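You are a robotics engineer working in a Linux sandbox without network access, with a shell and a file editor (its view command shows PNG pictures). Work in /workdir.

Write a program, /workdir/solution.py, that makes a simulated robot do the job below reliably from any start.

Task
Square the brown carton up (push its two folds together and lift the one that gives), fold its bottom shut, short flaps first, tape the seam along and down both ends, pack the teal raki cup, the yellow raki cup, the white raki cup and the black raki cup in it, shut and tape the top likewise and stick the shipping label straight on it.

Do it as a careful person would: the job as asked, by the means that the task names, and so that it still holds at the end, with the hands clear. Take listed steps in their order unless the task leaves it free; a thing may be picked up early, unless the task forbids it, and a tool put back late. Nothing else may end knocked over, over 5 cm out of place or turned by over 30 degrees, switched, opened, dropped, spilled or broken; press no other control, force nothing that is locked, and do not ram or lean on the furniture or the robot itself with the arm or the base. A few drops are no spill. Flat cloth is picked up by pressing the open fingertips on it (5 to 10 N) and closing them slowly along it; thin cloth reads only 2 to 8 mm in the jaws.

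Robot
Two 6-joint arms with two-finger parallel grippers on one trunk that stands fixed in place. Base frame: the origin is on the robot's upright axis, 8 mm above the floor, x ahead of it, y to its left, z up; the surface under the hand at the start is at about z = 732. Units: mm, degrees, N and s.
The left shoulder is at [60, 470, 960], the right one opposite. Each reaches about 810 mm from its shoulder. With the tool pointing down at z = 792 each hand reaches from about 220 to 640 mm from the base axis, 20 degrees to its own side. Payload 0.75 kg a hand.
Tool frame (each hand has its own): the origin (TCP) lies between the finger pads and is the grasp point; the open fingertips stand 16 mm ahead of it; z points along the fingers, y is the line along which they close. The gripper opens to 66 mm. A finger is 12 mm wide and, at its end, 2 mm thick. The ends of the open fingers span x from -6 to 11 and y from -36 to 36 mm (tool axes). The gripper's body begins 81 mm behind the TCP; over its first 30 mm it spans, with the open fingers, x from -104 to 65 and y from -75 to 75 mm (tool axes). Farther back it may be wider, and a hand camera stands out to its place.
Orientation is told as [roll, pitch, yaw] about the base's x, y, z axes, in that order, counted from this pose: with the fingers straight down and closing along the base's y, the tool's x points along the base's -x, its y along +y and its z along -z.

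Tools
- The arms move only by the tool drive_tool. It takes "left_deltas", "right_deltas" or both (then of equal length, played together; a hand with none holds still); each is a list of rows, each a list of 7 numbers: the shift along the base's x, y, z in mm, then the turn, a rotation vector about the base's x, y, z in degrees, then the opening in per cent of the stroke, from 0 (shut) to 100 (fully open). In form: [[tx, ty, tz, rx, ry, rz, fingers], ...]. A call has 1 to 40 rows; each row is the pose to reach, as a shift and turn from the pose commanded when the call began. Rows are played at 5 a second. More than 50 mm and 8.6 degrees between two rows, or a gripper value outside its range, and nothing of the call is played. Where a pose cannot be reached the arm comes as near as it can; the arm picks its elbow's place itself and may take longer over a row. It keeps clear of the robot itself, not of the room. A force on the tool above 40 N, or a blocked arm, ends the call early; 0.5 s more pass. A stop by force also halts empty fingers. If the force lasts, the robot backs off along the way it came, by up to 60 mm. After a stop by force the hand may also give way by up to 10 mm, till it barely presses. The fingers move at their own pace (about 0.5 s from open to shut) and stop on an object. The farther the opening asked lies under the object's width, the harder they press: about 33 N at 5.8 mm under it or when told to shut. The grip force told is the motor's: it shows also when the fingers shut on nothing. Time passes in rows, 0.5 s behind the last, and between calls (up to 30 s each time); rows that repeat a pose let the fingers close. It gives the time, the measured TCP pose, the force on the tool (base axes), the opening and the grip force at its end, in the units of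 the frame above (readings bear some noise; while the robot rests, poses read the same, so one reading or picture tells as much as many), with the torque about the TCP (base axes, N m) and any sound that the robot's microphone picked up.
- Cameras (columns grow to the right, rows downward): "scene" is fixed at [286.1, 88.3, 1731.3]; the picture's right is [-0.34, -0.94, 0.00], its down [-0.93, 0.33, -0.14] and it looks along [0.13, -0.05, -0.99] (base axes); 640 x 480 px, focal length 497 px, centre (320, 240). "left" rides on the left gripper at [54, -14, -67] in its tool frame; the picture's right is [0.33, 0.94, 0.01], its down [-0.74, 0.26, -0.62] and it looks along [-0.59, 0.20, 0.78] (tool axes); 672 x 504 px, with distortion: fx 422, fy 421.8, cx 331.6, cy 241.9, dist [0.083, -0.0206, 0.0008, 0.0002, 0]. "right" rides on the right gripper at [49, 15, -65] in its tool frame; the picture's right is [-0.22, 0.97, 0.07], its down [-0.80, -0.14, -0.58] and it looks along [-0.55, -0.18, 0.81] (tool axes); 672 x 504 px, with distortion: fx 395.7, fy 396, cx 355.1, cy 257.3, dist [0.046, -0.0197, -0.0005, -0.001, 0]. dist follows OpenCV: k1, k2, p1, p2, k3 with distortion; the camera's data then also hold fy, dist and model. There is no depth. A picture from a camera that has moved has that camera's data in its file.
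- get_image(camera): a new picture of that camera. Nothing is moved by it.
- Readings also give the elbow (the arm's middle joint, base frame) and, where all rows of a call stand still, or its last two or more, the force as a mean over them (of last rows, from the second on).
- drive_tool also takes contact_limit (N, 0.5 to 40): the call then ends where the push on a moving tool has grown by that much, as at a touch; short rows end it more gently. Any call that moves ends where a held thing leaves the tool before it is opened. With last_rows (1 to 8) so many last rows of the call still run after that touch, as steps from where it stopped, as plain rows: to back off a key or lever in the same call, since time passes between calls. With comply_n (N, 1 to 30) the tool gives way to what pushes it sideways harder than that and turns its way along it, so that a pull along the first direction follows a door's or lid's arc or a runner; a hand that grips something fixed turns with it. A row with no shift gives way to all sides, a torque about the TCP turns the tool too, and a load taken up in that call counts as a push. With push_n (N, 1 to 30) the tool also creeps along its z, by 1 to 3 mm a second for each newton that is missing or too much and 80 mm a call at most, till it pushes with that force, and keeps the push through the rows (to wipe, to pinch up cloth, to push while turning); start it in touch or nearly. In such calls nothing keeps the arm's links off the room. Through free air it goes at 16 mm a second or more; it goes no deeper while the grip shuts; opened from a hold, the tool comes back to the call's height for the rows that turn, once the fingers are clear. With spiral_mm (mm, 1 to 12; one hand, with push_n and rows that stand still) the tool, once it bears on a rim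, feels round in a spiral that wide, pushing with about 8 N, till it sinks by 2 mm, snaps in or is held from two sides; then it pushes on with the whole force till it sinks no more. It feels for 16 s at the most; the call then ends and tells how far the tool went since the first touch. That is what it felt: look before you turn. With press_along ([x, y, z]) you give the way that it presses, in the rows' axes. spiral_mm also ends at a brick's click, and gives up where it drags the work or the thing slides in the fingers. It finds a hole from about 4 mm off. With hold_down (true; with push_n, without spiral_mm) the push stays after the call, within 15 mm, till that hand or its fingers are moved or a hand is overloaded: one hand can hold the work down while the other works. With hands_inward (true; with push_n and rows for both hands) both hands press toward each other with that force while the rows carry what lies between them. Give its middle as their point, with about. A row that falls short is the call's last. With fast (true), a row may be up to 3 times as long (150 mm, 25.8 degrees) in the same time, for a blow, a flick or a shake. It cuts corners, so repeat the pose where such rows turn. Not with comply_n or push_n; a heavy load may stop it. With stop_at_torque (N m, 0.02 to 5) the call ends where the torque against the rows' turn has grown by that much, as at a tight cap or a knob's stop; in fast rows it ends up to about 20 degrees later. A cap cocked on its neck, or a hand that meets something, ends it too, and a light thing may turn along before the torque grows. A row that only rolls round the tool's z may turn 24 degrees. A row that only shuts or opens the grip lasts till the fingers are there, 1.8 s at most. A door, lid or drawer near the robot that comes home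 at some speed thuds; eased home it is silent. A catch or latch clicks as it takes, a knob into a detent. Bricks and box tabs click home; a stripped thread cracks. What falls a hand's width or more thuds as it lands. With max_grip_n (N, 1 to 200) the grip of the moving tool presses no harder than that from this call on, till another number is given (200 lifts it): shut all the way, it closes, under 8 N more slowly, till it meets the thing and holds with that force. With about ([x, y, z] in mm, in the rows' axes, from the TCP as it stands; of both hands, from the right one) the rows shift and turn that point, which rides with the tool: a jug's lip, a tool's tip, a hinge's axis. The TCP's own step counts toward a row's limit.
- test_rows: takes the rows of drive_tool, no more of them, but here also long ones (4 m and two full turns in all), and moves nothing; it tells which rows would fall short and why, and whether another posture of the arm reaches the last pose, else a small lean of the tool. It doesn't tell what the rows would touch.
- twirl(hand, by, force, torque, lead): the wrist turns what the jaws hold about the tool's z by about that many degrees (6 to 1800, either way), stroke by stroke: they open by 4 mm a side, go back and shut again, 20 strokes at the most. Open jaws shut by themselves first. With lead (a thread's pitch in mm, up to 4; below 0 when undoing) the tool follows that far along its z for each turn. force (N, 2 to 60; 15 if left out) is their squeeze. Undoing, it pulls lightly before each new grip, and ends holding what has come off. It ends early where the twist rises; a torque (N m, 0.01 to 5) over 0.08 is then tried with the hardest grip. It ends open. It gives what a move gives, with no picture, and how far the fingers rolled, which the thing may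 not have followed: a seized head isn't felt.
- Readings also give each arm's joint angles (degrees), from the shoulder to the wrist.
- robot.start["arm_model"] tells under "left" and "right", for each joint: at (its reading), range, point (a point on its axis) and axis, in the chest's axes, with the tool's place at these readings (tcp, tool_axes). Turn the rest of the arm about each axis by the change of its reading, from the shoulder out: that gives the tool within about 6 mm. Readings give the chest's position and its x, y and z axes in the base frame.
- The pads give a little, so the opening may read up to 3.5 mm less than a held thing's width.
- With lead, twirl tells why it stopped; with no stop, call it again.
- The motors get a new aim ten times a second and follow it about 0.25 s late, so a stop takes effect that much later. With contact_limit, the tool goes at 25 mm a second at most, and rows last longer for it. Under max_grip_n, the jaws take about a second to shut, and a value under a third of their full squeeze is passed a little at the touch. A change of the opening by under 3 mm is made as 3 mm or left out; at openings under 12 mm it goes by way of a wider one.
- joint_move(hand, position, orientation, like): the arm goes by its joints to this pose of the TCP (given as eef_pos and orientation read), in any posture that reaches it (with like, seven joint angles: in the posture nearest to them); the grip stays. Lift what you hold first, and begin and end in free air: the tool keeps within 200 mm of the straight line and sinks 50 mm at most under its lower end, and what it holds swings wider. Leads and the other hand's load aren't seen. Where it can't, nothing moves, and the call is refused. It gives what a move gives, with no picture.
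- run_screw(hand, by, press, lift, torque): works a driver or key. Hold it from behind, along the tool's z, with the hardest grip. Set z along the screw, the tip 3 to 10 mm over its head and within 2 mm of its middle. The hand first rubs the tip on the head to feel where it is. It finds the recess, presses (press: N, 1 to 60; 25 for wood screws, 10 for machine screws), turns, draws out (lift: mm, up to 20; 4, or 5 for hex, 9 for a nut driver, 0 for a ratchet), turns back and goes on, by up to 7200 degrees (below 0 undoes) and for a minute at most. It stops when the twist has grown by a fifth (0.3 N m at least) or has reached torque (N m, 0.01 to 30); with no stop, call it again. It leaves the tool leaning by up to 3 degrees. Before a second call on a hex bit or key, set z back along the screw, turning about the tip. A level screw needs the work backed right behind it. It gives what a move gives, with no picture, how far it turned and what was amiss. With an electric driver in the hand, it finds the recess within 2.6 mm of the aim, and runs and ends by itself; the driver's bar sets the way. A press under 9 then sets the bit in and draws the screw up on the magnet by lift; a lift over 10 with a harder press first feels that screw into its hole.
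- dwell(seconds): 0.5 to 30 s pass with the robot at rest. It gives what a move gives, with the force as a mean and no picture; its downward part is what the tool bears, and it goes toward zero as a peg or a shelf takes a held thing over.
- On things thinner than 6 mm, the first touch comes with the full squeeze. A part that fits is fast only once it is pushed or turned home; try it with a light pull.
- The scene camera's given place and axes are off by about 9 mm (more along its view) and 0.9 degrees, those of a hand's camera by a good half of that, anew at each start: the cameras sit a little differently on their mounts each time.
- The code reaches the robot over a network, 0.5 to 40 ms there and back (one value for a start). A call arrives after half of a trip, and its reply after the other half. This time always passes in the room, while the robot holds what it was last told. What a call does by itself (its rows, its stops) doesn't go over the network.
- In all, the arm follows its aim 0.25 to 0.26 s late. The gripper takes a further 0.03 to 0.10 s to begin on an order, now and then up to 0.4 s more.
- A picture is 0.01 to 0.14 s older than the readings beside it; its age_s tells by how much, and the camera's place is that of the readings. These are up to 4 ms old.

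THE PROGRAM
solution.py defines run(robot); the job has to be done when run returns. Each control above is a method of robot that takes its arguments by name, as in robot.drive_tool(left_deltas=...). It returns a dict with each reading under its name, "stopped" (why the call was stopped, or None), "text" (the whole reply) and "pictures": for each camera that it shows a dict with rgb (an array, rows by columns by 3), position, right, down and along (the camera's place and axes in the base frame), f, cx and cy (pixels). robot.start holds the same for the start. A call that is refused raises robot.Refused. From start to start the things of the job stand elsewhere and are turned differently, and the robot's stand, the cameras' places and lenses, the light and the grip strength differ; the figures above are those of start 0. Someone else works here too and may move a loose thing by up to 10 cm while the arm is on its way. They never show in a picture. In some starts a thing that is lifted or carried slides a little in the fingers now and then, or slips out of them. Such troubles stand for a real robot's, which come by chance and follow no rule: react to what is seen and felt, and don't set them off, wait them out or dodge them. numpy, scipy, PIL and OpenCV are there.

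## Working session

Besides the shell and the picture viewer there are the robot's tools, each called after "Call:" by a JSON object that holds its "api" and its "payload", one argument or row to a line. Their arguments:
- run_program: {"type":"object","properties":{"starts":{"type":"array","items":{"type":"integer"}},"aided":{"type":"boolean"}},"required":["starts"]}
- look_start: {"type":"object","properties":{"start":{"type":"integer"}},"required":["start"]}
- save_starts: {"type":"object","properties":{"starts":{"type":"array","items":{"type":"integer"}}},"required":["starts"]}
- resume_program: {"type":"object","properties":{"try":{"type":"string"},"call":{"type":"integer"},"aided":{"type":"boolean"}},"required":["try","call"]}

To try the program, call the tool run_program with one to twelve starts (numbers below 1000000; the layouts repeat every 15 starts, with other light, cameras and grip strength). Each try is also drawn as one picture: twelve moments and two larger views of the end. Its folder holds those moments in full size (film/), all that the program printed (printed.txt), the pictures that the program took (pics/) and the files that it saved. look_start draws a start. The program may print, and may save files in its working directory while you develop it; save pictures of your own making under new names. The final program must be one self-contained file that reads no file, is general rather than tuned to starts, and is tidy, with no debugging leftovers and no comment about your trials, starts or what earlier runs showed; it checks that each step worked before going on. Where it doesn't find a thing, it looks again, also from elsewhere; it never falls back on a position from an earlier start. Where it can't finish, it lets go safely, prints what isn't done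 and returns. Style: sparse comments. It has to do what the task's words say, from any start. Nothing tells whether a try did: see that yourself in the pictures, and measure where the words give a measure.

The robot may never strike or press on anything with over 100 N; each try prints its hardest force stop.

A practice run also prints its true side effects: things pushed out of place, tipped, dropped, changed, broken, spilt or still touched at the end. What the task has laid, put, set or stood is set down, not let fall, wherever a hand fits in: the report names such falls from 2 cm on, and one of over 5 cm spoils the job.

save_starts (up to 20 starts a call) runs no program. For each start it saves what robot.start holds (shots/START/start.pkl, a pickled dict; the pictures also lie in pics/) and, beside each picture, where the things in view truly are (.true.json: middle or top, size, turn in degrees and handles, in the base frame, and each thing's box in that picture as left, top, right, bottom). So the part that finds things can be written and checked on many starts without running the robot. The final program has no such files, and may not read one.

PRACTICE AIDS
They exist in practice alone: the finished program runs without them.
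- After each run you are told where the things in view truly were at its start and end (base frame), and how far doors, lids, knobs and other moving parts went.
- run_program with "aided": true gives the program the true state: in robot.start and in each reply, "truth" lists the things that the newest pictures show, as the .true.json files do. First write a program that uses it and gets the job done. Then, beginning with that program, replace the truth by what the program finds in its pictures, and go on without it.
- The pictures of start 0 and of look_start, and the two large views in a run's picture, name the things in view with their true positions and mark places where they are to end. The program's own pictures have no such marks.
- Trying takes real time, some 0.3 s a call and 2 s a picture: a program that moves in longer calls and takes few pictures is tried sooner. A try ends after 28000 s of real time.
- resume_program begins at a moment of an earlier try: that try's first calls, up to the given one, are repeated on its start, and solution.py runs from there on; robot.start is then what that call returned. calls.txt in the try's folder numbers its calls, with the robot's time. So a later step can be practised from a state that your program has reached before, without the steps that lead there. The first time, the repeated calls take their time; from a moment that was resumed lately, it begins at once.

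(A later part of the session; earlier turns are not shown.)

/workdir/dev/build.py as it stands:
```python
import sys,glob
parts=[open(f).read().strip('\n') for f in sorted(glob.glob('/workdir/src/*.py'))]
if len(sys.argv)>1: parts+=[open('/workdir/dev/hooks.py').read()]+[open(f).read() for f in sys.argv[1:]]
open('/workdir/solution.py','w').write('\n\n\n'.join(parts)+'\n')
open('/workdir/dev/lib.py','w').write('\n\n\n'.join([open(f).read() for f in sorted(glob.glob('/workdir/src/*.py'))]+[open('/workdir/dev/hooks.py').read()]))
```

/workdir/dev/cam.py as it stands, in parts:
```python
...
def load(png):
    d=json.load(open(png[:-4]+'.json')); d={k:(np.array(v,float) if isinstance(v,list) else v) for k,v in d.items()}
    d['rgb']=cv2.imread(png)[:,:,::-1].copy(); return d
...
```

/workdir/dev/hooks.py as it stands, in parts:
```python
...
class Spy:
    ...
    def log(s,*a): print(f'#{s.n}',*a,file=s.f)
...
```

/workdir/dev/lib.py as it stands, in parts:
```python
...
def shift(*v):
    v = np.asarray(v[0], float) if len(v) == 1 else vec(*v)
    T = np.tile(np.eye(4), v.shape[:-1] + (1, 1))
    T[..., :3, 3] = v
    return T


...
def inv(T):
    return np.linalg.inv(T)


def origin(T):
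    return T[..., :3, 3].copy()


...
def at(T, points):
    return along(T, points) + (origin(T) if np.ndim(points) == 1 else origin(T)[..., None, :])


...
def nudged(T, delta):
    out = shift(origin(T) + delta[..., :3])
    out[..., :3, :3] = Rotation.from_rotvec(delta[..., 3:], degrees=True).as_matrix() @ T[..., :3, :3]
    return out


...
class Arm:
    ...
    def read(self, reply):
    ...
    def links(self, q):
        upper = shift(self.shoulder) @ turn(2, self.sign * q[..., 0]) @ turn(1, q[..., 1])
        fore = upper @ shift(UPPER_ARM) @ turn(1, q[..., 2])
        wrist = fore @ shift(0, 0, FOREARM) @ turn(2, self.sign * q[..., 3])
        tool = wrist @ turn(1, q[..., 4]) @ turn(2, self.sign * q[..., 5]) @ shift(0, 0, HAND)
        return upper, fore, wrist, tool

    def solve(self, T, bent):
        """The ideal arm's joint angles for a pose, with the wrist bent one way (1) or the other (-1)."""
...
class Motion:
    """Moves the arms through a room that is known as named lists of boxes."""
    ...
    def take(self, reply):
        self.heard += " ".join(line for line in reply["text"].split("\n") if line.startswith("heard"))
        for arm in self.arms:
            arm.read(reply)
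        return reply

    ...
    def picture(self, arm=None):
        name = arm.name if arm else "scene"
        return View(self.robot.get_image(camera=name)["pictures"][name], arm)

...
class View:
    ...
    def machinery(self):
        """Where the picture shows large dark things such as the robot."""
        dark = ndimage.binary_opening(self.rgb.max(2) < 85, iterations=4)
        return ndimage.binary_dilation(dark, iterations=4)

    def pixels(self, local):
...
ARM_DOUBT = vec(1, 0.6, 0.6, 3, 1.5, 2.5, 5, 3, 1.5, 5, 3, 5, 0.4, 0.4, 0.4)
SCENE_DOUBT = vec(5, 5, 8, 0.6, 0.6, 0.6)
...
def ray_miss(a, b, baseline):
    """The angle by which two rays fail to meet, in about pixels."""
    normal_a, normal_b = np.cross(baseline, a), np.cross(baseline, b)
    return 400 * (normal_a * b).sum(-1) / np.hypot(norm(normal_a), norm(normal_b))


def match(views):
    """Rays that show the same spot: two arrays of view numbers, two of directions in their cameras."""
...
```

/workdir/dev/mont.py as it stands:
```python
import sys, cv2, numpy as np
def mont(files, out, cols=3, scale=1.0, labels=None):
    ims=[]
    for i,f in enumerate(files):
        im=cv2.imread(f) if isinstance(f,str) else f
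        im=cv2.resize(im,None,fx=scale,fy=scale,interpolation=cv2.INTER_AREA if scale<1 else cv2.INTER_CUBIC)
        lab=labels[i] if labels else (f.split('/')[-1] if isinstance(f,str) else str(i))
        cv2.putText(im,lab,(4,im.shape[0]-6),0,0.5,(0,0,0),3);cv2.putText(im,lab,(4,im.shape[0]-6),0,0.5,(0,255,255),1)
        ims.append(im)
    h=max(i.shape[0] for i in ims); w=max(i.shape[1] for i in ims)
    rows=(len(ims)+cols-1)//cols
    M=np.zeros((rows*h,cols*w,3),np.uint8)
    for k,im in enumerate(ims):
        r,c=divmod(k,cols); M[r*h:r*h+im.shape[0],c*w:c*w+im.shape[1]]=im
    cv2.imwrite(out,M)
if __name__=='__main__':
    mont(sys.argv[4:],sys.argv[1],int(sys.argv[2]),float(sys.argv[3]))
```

```bash
cd /workdir && cat > /tmp/t.py <<'E'
import sys,time,glob; sys.path.insert(0,'/workdir/dev')
from lib import *
np.set_printoptions(precision=2)
def grav(self,q):
    upper, fore, wrist, tool = self.links(q); s = self.sign
    axes = np.array([s * Z, upper[:3, 1], upper[:3, 1], s * fore[:3, 2], wrist[:3, 1], s * tool[:3, 2]])
    pivots = np.array([origin(T) for T in (upper, upper, fore, wrist, wrist, wrist)])
    torque=lambda point, force, last=5:(np.cross(point - pivots, force) * axes).sum(1) * (np.arange(6) <= last) / 1000
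    return (torque(at(upper, [21, 0, 228]), -7.8 * Z, 1) + torque(at(fore, [0, 0, 187]), -7.2 * Z, 2) + torque(at(tool, [-10, 0, -95]), -7.8 * Z))
for s in (7,2):
  arms,V,P,e=pickle.load(open(f'dev/ck/cal{s}.pkl','rb')); i,j,a,b=match(V); A=list(arms.values())
  own=[[k for k,v in enumerate(V) if v.arm is x] for x in A]; Q=[np.array([V[k].q for k in o]) for o in own]; told=np.array([v.told for v in V])
  M=[inv(x.links(q)[3])@told[o] for x,q,o in zip(A,Q,own)]; G=[np.array([grav(x,q) for q in qq]) for x,qq in zip(A,Q)]
  for name,d in (('plain',np.zeros(12)+1e-6),('sag',np.r_[1e-6,.3,.3,1,1,1,[1e-6]*6]),('play',np.r_[[1e-6]*7,[.3]*5]),('both',np.r_[1e-6,.3,.3,1,1,1,1e-6,[.3]*5])):
    D=np.r_[ARM_DOUBT,d,ARM_DOUBT,d,SCENE_DOUBT]
    def miss(x):
        z=x*D; C=nudged(told,z[54:])
        for k in (0,1):
            e=z[27*k:27*k+27]; C[own[k]]=shift(e[6:9])@A[k].links(Q[k]+e[:6]+e[15:21]*G[k]+e[21:]*np.tanh(G[k]/.05))[3]@nudged(M[k],e[9:15])
        return ray_miss(np.einsum('nij,nj->ni',C[i,:3,:3],a),np.einsum('nij,nj->ni',C[j,:3,:3],b),origin(C)[j]-origin(C)[i])
    x=np.r_[np.concatenate([np.r_[y.offsets,y.base_error,y.camera_error,np.zeros(12)] for y in A]),e]/D
    for sp in [2]*3+[1]*3+[.5]*8:
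        r=miss(x); J=np.array([(miss(x+1e-3*k)-r)/1e-3 for k in np.eye(len(x))]).T; w=1/(1+(r/sp)**2)**2
        x=x-np.linalg.solve(J.T@(J*w[:,None])+np.eye(len(x)),J.T@(w*r)+x)
    r=np.abs(miss(x)); print(s,name,'med %.3f'%np.median(r),(r<1).mean().round(3),np.array([np.median(r[(i==k)|(j==k)]) for k in range(3,25)]))
    for k in(0,1): print('   ',(x*D)[27*k:27*k+27][[0,1,2,3,4,5,6,7,8,16,17,18,19,20,22,23,24,25,26]])
E
python3 /tmp/t.py
```

```text
7 plain med 0.508 0.716 [0.99 0.37 2.63 0.5  0.36 0.34 0.43 4.1  0.34 3.43 3.79 4.98 0.59 0.46 2.18 0.39 0.51 0.41 0.49 0.77 0.66 0.26]
    [ 0.66 -0.71  0.57 -3.4   1.21  1.35  1.3  -1.85  1.86  0.    0.    0.   -0.   -0.   -0.    0.    0.   -0.   -0.  ]
    [ 1.37 -0.91  0.77 -3.25 -0.66 -5.2   1.89  3.57 -2.17 -0.   -0.    0.   -0.    0.   -0.    0.    0.   -0.   -0.  ]
7 sag med 0.343 0.795 [0.93 0.39 1.56 0.37 0.28 0.28 0.37 3.68 0.25 3.55 3.78 4.43 0.28 0.28 1.89 0.32 0.3  0.26 0.29 0.35 0.44 0.22]
    [ 0.61 -0.31  0.48 -3.38  1.25  1.33  1.32 -1.91  0.2   0.   -0.02  0.28 -0.03 -2.3  -0.    0.    0.    0.   -0.  ]
    [ 1.33  1.54 -1.47 -3.08 -0.65 -5.17  0.67  3.55 -0.33 -0.17  0.36  0.12  0.01 -1.94  0.   -0.    0.   -0.   -0.  ]
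7 play med 0.480 0.748 [0.71 0.37 0.82 0.41 0.36 0.31 0.37 3.34 0.3  3.2  3.67 5.55 0.65 0.48 2.   0.38 0.46 0.45 0.52 0.61 0.48 0.26]
    [ 0.67 -0.24  0.31 -3.31  1.31  1.38  1.24 -2.86  3.08  0.   -0.   -0.   -0.   -0.   -0.02  0.08  0.26  0.03 -0.1 ]
    [ 1.35 -0.52  0.5  -3.24 -0.69 -5.21  1.42  4.13 -3.28 -0.   -0.    0.   -0.    0.   -0.13  0.12 -0.02 -0.07 -0.05]
7 both med 0.302 0.821 [0.54 0.37 0.86 0.31 0.28 0.24 0.26 3.   0.21 3.97 3.76 4.21 0.23 0.27 1.97 0.3  0.32 0.25 0.24 0.3  0.46 0.25]
    [ 0.68 -0.55  0.6  -3.3   1.34  1.41  1.97 -1.19  0.32  0.03 -0.02 -0.05 -0.21 -0.05 -0.11  0.15  0.3   0.15 -0.12]
    [ 1.49  1.49 -1.32 -3.05 -0.69 -5.23  0.15  2.54 -0.43 -0.19  0.38 -0.15  0.07  0.34  0.37 -0.33  0.14 -0.01 -0.33]
2 plain med 0.256 0.896 [0.24 0.27 0.27 0.23 0.45 0.22 0.44 0.39 0.2  0.14 0.13 0.56 0.22 0.22 0.58 0.3  0.32 0.24 0.24 0.24 0.43 0.25]
    [ 1.19  0.51  0.03 -2.95  0.02  2.24  1.45 -3.54 -0.59 -0.   -0.    0.    0.   -0.    0.    0.   -0.    0.   -0.  ]
    [ 1.52  0.78  0.29 -5.87 -0.07 -2.27  0.16  3.35  0.64 -0.   -0.    0.    0.    0.    0.    0.    0.   -0.    0.  ]
2 sag med 0.216 0.903 [0.24 0.23 0.2  0.22 0.3  0.19 0.33 0.31 0.18 0.12 0.16 0.37 0.19 0.17 0.44 0.23 0.24 0.19 0.2  0.2  0.37 0.24]
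    [ 1.16  0.82 -0.05 -2.94  0.01  2.28  1.65 -3.62 -1.33 -0.01  0.01  0.18  0.23 -0.79  0.   -0.   -0.   -0.   -0.  ]
    [ 1.54  0.98  0.28 -5.89 -0.07 -2.21 -0.02  3.46  1.4   0.01 -0.03  0.26  0.08  0.78  0.    0.    0.   -0.    0.  ]
2 play med 0.231 0.902 [0.22 0.24 0.31 0.22 0.36 0.2  0.42 0.35 0.19 0.13 0.14 0.39 0.19 0.2  0.48 0.23 0.28 0.21 0.2  0.22 0.33 0.26]
    [ 1.19  0.57  0.02 -2.94  0.02  2.26  1.52 -3.44 -2.02 -0.   -0.    0.    0.    0.   -0.03  0.01 -0.    0.03 -0.05]
    [ 1.55  0.75  0.22 -5.86 -0.05 -2.26  0.15  3.27  2.08 -0.   -0.    0.    0.    0.    0.19  0.05  0.11  0.03  0.07]
2 both med 0.212 0.906 [0.21 0.23 0.19 0.22 0.27 0.18 0.27 0.33 0.18 0.12 0.14 0.41 0.19 0.17 0.4  0.23 0.24 0.2  0.2  0.21 0.35 0.23]
    [ 1.14  0.68 -0.06 -2.93  0.01  2.23  1.57 -3.77 -0.93 -0.01  0.01  0.23  0.33 -0.08  0.24 -0.01 -0.04 -0.06 -0.08]
    [ 1.52  0.84  0.13 -5.87 -0.06 -2.22  0.04  3.61  1.    0.    0.    0.16  0.07  0.03  0.21  0.03  0.04 -0.    0.06]
```

```bash
cd /workdir && python3 - <<'E'
import sys,time,glob; sys.path.insert(0,'/workdir/dev')
from lib import *
from mont import mont
arms,V,P,e=pickle.load(open('dev/ck/cal7.pkl','rb')); i,j,a,b=match(V)
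C=np.array([v.pose for v in V]); r=np.abs(ray_miss(np.einsum('nij,nj->ni',C[i,:3,:3],a),np.einsum('nij,nj->ni',C[j,:3,:3],b),origin(C)[j]-origin(C)[i]))
ims=[];N=[]
for k,v in enumerate(V):
    if v.name[:3] in('019','030','037','039','045','014'):
        im=v.rgb[:,:,::-1].copy(); im[v.machinery()]=(90,0,0)
        for s,x in((i==k,a),(j==k,b)):
            for p,rr in zip(v.pixels(x[s]),r[s]): cv2.circle(im,tuple(p.round().astype(int)),6 if rr>1.5 else 3,(0,0,255) if rr>1.5 else (0,200,0),1)
        ims.append(im);N.append(v.name); o=np.r_[j[i==k],i[j==k]]; rr=np.r_[r[i==k],r[j==k]]; print(v.name,[(V[u].name,int((o==u).sum()),float(np.median(rr[o==u]).round(1))) for u in np.unique(o)])
mont(ims,'view/a.png',3,.75,N)
E
```

```text
014_l [('016_l', 15, 0.6), ('019_l', 21, 1.2), ('021_l', 46, 1.1), ('023_l', 28, 1.4), ('026_l', 44, 0.6), ('028_l', 41, 0.7), ('030_l', 14, 4.7), ('032_l', 34, 0.3), ('041_r', 15, 0.5), ('043_r', 12, 0.7), ('047_r', 34, 0.6), ('049_r', 17, 0.6), ('051_r', 20, 0.7), ('053_r', 14, 0.4), ('056_r', 28, 0.7), ('059_r', 27, 1.0)]
019_l [('014_l', 21, 1.2), ('016_l', 23, 3.3), ('021_l', 13, 1.6), ('023_l', 24, 2.5), ('026_l', 12, 3.2), ('028_l', 18, 3.5), ('030_l', 20, 8.3), ('045_r', 13, 3.7), ('047_r', 14, 0.6), ('049_r', 17, 0.2), ('051_r', 12, 1.9)]
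030_l [('014_l', 14, 4.7), ('016_l', 56, 4.0), ('019_l', 20, 8.3), ('021_l', 14, 3.6), ('023_l', 18, 4.7), ('026_l', 21, 4.0), ('028_l', 13, 3.8), ('032_l', 15, 2.6), ('041_r', 20, 2.3), ('043_r', 32, 4.2), ('045_r', 18, 3.9), ('047_r', 15, 1.0), ('049_r', 13, 3.8), ('051_r', 25, 3.6), ('053_r', 12, 3.7), ('056_r', 27, 3.0)]
037_r [('035_r', 27, 3.1), ('045_r', 17, 4.0), ('047_r', 13, 21.8), ('056_r', 15, 0.3), ('059_r', 26, 3.6)]
039_r [('045_r', 13, 4.2)]
045_r [('019_l', 13, 3.7), ('021_l', 12, 1.0), ('023_l', 15, 3.5), ('026_l', 14, 0.6), ('030_l', 18, 3.9), ('037_r', 17, 4.0), ('039_r', 13, 4.2), ('041_r', 22, 2.0), ('043_r', 22, 0.7), ('047_r', 27, 1.7), ('049_r', 35, 1.9), ('051_r', 33, 0.6), ('053_r', 23, 1.3), ('056_r', 28, 2.5), ('059_r', 15, 0.6)]
```

View /workdir/view/a.png

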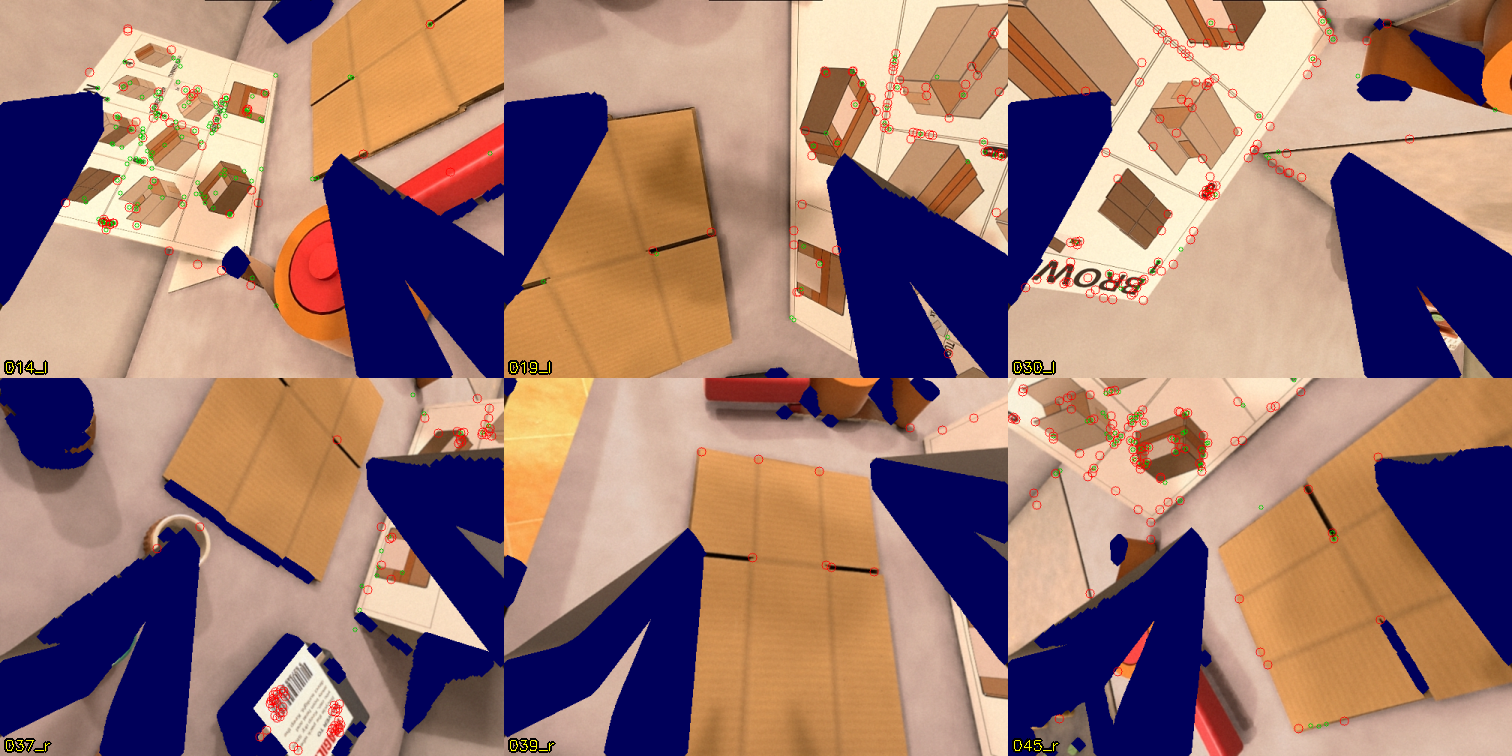

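```bash
cd /workdir && sed -n '1,9p' /tmp/t.py > dev/grav.py && cat > /tmp/t2.py <<'E'
exec(open('/workdir/dev/grav.py').read())
for s in (7,):
    arms,V,P,e=pickle.load(open(f'dev/ck/cal{s}.pkl','rb')); i,j,a,b=match(V); A=list(arms.values())
    own=[[k for k,v in enumerate(V) if v.arm is x] for x in A]; Q=[np.array([V[k].q for k in o]) for o in own]; told=np.array([v.told for v in V])
    M=[inv(x.links(q)[3])@told[o] for x,q,o in zip(A,Q,own)]; G=[np.array([grav(x,q) for q in qq]) for x,qq in zip(A,Q)]
    D=np.r_[ARM_DOUBT,ARM_DOUBT,SCENE_DOUBT,np.tile([.05,.1,.1,.15,.15,.15],24)]
    def miss(x):
        z=x*D; C=nudged(told,z[30:36]); dq=z[36:].reshape(24,6)
        for k in (0,1):
            e=z[15*k:15*k+15]; C[own[k]]=shift(e[6:9])@A[k].links(Q[k]+e[:6]+dq[own[k]])[3]@nudged(M[k],e[9:15])
        return ray_miss(np.einsum('nij,nj->ni',C[i,:3,:3],a),np.einsum('nij,nj->ni',C[j,:3,:3],b),origin(C)[j]-origin(C)[i])
    x=np.r_[np.concatenate([np.r_[y.offsets,y.base_error,y.camera_error] for y in A]),e,np.zeros(144)]/D
    for sp in [10]*2+[5]*2+[2]*3+[1]*6:
        r=miss(x); J=np.array([(miss(x+1e-3*k)-r)/1e-3 for k in np.eye(len(x))]).T; w=1/(1+(r/sp)**2)**2*4; pw=np.r_[np.ones(36),3/(.1+np.abs(x[36:]))]
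        x=x-np.linalg.solve(J.T@(J*w[:,None])+np.diag(pw),J.T@(w*r)+pw*x)
    r=np.abs(miss(x)); print(s,'med %.3f'%np.median(r),(r<1).mean().round(3)); z=x*D; print(z[:15],z[15:30],sep='\n')
    for k in range(3,24): print(V[k].name,'%.2f'%np.median(r[(i==k)|(j==k)]),z[36:].reshape(24,6)[k],np.vstack(G)[k][1:],V[k].q.round().astype(int))
E
python3 /tmp/t2.py
```

```text
7 med 0.202 0.907
[ 0.63 -0.23  0.34 -3.32  1.32  0.79  1.66 -0.42  0.05 -4.31  0.92  9.75  0.14 -0.08 -0.03]
[ 1.58 -0.08  0.16 -3.14 -0.71 -4.79  2.7   2.45 -0.15  0.36 -1.44 -4.67  0.11 -0.12 -0.11]
014_l 0.23 [ 0.   -0.1  -0.01 -0.46  0.16 -0.14] [ 5.9   2.18 -0.45 -0.68  0.07] [-17  26 120  93  88 -29]
016_l 0.22 [ 0.   -0.05 -0.07 -0.01  0.06 -0.  ] [ 7.43  3.72  0.3  -0.19  0.02] [ 36  26  94 127 -28 -90]
019_l 0.33 [ 0.01  0.01 -0.    0.07 -0.16 -0.08] [ 8.41  3.85  0.17  0.16 -0.02] [ 35  36  55 -18  79 -70]
021_l 0.22 [ 0.    0.   -0.    0.09 -0.04  0.06] [ 0.11  3.77 -0.58  0.42  0.  ] [ -37  -45  162  -74  -56 -124]
023_l 0.21 [-0.1  -0.09  0.01 -0.02 -0.05  0.06] [ 8.16  4.28 -0.11 -0.56  0.04] [  29   28   63 -161  -41  -73]
026_l 0.16 [ 0.01  0.    0.   -0.27 -0.   -0.02] [ 3.74  3.03 -0.21  0.52  0.06] [ 23  -3 143 -62 -31 101]
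028_l 0.19 [-0.01  0.09  0.02  0.24  0.02  0.18] [ 4.34  3.27  0.24 -0.1  -0.06] [ 48   0 132 -79  28  25]
030_l 0.26 [ 0.01  0.18  0.18 -0.03  0.41 -0.26] [9.7  3.9  0.46 0.24 0.01] [ 41  56  26 -30  80  78]
032_l 0.18 [-0.03 -0.   -0.01  0.13 -0.01  0.28] [ 6.95  2.63  0.56 -0.52 -0.07] [ 71  33  95 -58  98  21]
035_r 0.21 [ 0.   -0.01 -0.03  0.01 -0.01 -0.01] [ 3.96  3.27 -0.45 -0.14  0.03] [ -3  -3 124  50  65  35]
037_r 0.28 [-0.03  0.    0.22 -0.23 -0.31  0.02] [ 4.85  3.29 -0.45 -0.17  0.05] [ 14   5 120  64  55  12]
039_r 0.24 [-0.01  0.    0.   -0.01 -0.3  -0.  ] [ 7.    3.65 -0.4  -0.13  0.03] [37 22 99 78 40 49]
041_r 0.18 [ 0.    0.01  0.11 -0.06  0.02 -0.  ] [ 5.    2.88 -0.34 -0.66  0.07] [ 35  10 132 118  55 -70]
043_r 0.21 [-0.   -0.15 -0.01 -0.01  0.   -0.01] [10.04  4.28  0.28 -0.53  0.05] [ 68  55  44 150 -31 -90]
045_r 0.33 [ 0.03  0.01  0.01  0.01  0.41 -0.3 ] [ 9.12  3.95  0.44 -0.17 -0.03] [ 60  45  55 134 -60 101]
047_r 0.21 [-0.   -0.06 -0.01  0.06 -0.13  0.16] [ 9.35  4.25  0.45 -0.05 -0.01] [ 54  44  56 102 -36  91]
049_r 0.20 [ 0.07  0.05 -0.03  0.03 -0.19 -0.21] [ 9.26  4.3  -0.29  0.48  0.03] [ 43  42  47  39  41 105]
051_r 0.18 [-0.   -0.    0.    0.01  0.02  0.08] [9.7  4.27 0.19 0.6  0.05] [ 51  49  50 -17  32  75]
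053_r 0.18 [-0.01 -0.02 -0.01  0.24  0.01  0.31] [ 7.87  3.33  0.63 -0.29 -0.07] [ 76  36  84 -69  74  28]
056_r 0.19 [ 0.   -0.    0.   -0.13  0.07 -0.18] [ 6.25  2.82 -0.06  0.81  0.06] [ 41  23 124 -14 -61 140]
059_r 0.28 [0.   0.1  0.01 0.01 0.05 0.02] [ 7.03  3.9  -0.67 -0.13  0.05] [  13   20   68 -119  -79 -131]
```

```bash
cd /workdir && cat > exp/still.py <<'E'
def run(robot):
    spy=Spy(robot); m=Motion(spy); L,R=m.arms
    for k in range(3):
        m.picture(L); spy.log(L.q); m.take(spy.dwell(seconds=.5))
E
python3 dev/build.py exp/still.py; sed -n 28,32p runs/060_start7/calls.txt | cut -c1-150; for f in runs/060_start7/my/0*[lr].json; do python3 -c "import json,sys; print('$f'[-10:-5],json.load(open('$f'))['age_s'],end='; ')"; done
```

```text
28 66.8 s get_image
29 71.0 s drive_tool
30 71.0 s get_image
31 76.0 s drive_tool
32 76.0 s get_image
008_l 0.113; 010_l 0.105; 012_l 0.106; 014_l 0.126; 016_l 0.126; 019_l 0.126; 021_l 0.129; 023_l 0.118; 026_l 0.109; 028_l 0.123; 030_l 0.136; 032_l 0.136; 035_r 0.101; 037_r 0.132; 039_r 0.104; 041_r 0.127; 043_r 0.117; 045_r 0.131; 047_r 0.12; 049_r 0.134; 051_r 0.123; 053_r 0.133; 056_r 0.12; 059_r 0.125; 
```

Call:
{"api": "resume_program", "payload": {
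  "try": "060_start7",
  "call": 29,
  "aided": true
}}

```text
start 7: the program crashed; ended at 71 s after 0 calls; force stops 0; side effects: none; picture: runs/061_start7/film.png
truly, at the start (base frame, mm): brown carton middle [472.0, 71.0, 751.0], turned -90.0 degrees; teal raki cup middle [374.0, -305.0, 774.0], turned -58.0 degrees; brown carton inside top [432.0, 71.0, 823.0], turned -90.0 degrees; yellow raki cup middle [446.0, -394.0, 774.0], turned 70.0 degrees; white raki cup middle [393.0, -216.0, 774.0], turned 126.0 degrees; black raki cup middle [278.0, -176.0, 774.0], turned 14.0 degrees; shipping label middle [570.0, -307.0, 825.0], turned -116.0 degrees; brown carton left bottom flap middle [394.0, 96.0, 758.0], turned to 0.0 degrees (shut 90.0, open 0.0); brown carton front bottom flap middle [390.0, 70.0, 751.0], turned to 0.0 degrees (shut 90.0, open 0.0); brown carton back bottom flap middle [391.0, -69.0, 760.0], turned to 0.0 degrees (shut 90.0, open 0.0); brown carton left wall middle [472.0, 96.0, 758.0], turned to 2.0 degrees (shut 90.0, open 0.0); brown carton back wall middle [473.0, -69.0, 760.0], turned to 178.0 degrees (shut 90.0, open 0.0); label feeder middle [594.0, -319.0, 787.0], turned -116.0 degrees; brown carton right wall middle [473.0, -94.0, 754.0], turned to 2.0 degrees (shut 90.0, open 0.0); brown carton left top flap middle [549.0, 97.0, 758.0], turned to 0.0 degrees (shut 90.0, open 0.0); brown carton front top flap middle [553.0, 71.0, 751.0], turned to 0.0 degrees (shut 90.0, open 0.0)
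truly, at the end (base frame, mm): brown carton middle [472.0, 71.0, 751.0], turned -90.0 degrees; teal raki cup middle [374.0, -305.0, 774.0], turned -58.0 degrees; brown carton inside top [432.0, 71.0, 823.0], turned -90.0 degrees; yellow raki cup middle [446.0, -394.0, 774.0], turned 70.0 degrees; white raki cup middle [393.0, -216.0, 774.0], turned 126.0 degrees; black raki cup middle [278.0, -176.0, 774.0], turned 14.0 degrees; shipping label middle [570.0, -307.0, 825.0], turned -116.0 degrees; brown carton left top flap middle [549.0, 97.0, 758.0], turned to 0.0 degrees (shut 90.0, open 0.0); brown carton front top flap middle [553.0, 71.0, 751.0], turned to 0.0 degrees (shut 90.0, open 0.0); leaflet middle [780.0, 43.0, 882.0], turned -90.0 degrees; brown carton left wall middle [472.0, 96.0, 758.0], turned to 2.0 degrees (shut 90.0, open 0.0); red tape gun middle [500.0, 289.0, 779.0], turned 14.0 degrees; brown carton back top flap middle [554.0, -68.0, 760.0], turned to 0.0 degrees (shut 90.0, open 0.0); brown carton left bottom flap middle [394.0, 96.0, 758.0], turned to 0.0 degrees (shut 90.0, open 0.0); brown carton front bottom flap middle [390.0, 70.0, 751.0], turned to 0.0 degrees (shut 90.0, open 0.0); brown carton back wall middle [473.0, -69.0, 760.0], turned to 178.0 degrees (shut 90.0, open 0.0)
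truly, parts that move: brown carton left bottom flap turns from 90 (shut) to 0 (open) degrees: 0 at the start, 0 to 0 on the way, 0 at the end; brown carton front bottom flap turns from 90 (shut) to 0 (open) degrees: 0 at the start, 0 to 0 on the way, 0 at the end; brown carton back bottom flap turns from 90 (shut) to 0 (open) degrees: 0 at the start, 0 to 0 on the way, 0 at the end; brown carton left wall turns from 90 (shut) to 0 (open) degrees: 2 at the start, 2 to 2 on the way, 2 at the end; brown carton back wall turns from 90 (shut) to 0 (open) degrees: 178 at the start, 178 to 178 on the way, 178 at the end; brown carton right wall turns from 90 (shut) to 0 (open) degrees: 2 at the start, 2 to 2 on the way, 2 at the end; brown carton left top flap turns from 90 (shut) to 0 (open) degrees: 0 at the start, 0 to 0 on the way, 0 at the end; brown carton front top flap turns from 90 (shut) to 0 (open) degrees: 0 at the start, 0 to 0 on the way, 0 at the end
Traceback (most recent call last):
  File "solution.py", line 760, in run
    spy=Spy(robot); m=Motion(spy); L,R=m.arms
                      ~~~~~~^^^^^
  File "solution.py", line 324, in __init__
    self.left, self.right = self.arms = [Arm(name, robot.start) for name in ("left", "right")]
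                                         ~~~^^^^^^^^^^^^^^^^^^^
  File "solution.py", line 188, in __init__
    self.mount = inv(self.told) @ View(start["pictures"][name]).pose
                                       ~~~~~~~~~~~~~~~~~^^^^^^
KeyError: 'left'
```

```bash
cd /workdir && python3 - <<'E'
import cv2,glob,numpy as np,json
fs=['runs/060_start7/my/030_l.png']+sorted(glob.glob('runs/061*/my/*.png'))
g=[cv2.imread(f,0) for f in fs]; p=cv2.goodFeaturesToTrack(g[-1][:300,150:450],60,.05,8)+np.float32([150,0])
for f,x in zip(fs,g):
    q=cv2.calcOpticalFlowPyrLK(g[-1],x,p,None)[0]; d=json.load(open(f[:-3]+'json')); print(f,np.median(q-p,0),d['age_s'],d['position'],d['along'])
E
```

```text
runs/060_start7/my/030_l.png [[0. 0.]] 0.136 [537.4, 75.7, 982.3] [0.6862, 0.65, -0.3267]
```

```bash
cd /workdir && ls && ls src dev exp old
```

```text
dev
exp
old
pics
runs
shots
solution.py
src
start0
view
dev:
__pycache__
base0.py
build.py
cal.pkl
cam.py
ck
design.py
dry.py
errs.py
ex.py
fitarm.py
fitarm2.py
fitflat.py
fitlag.py
grav.py
grid.py
hooks.py
kin.py
lag.py
last.sh
layouts.py
lib.py
mont.py
tcal.py
truths.py

exp:
cup.py
flap.py
flip.py
flip2.py
fold.py
gun.py
label.py
label2.py
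lag.py
long.py
long2.py
over.py
sq.py
stand.py
still.py
survey.py
tape1.py
tape2.py
tape3.py
tape4.py
tape5.py
tape6.py
tape7.py
tape8.py
tape9.py

old:
hooks.py
src

src:
10_geometry.py
20_arm.py
25_motion.py
30_camera.py
35_calibration.py
40_carton.py
```

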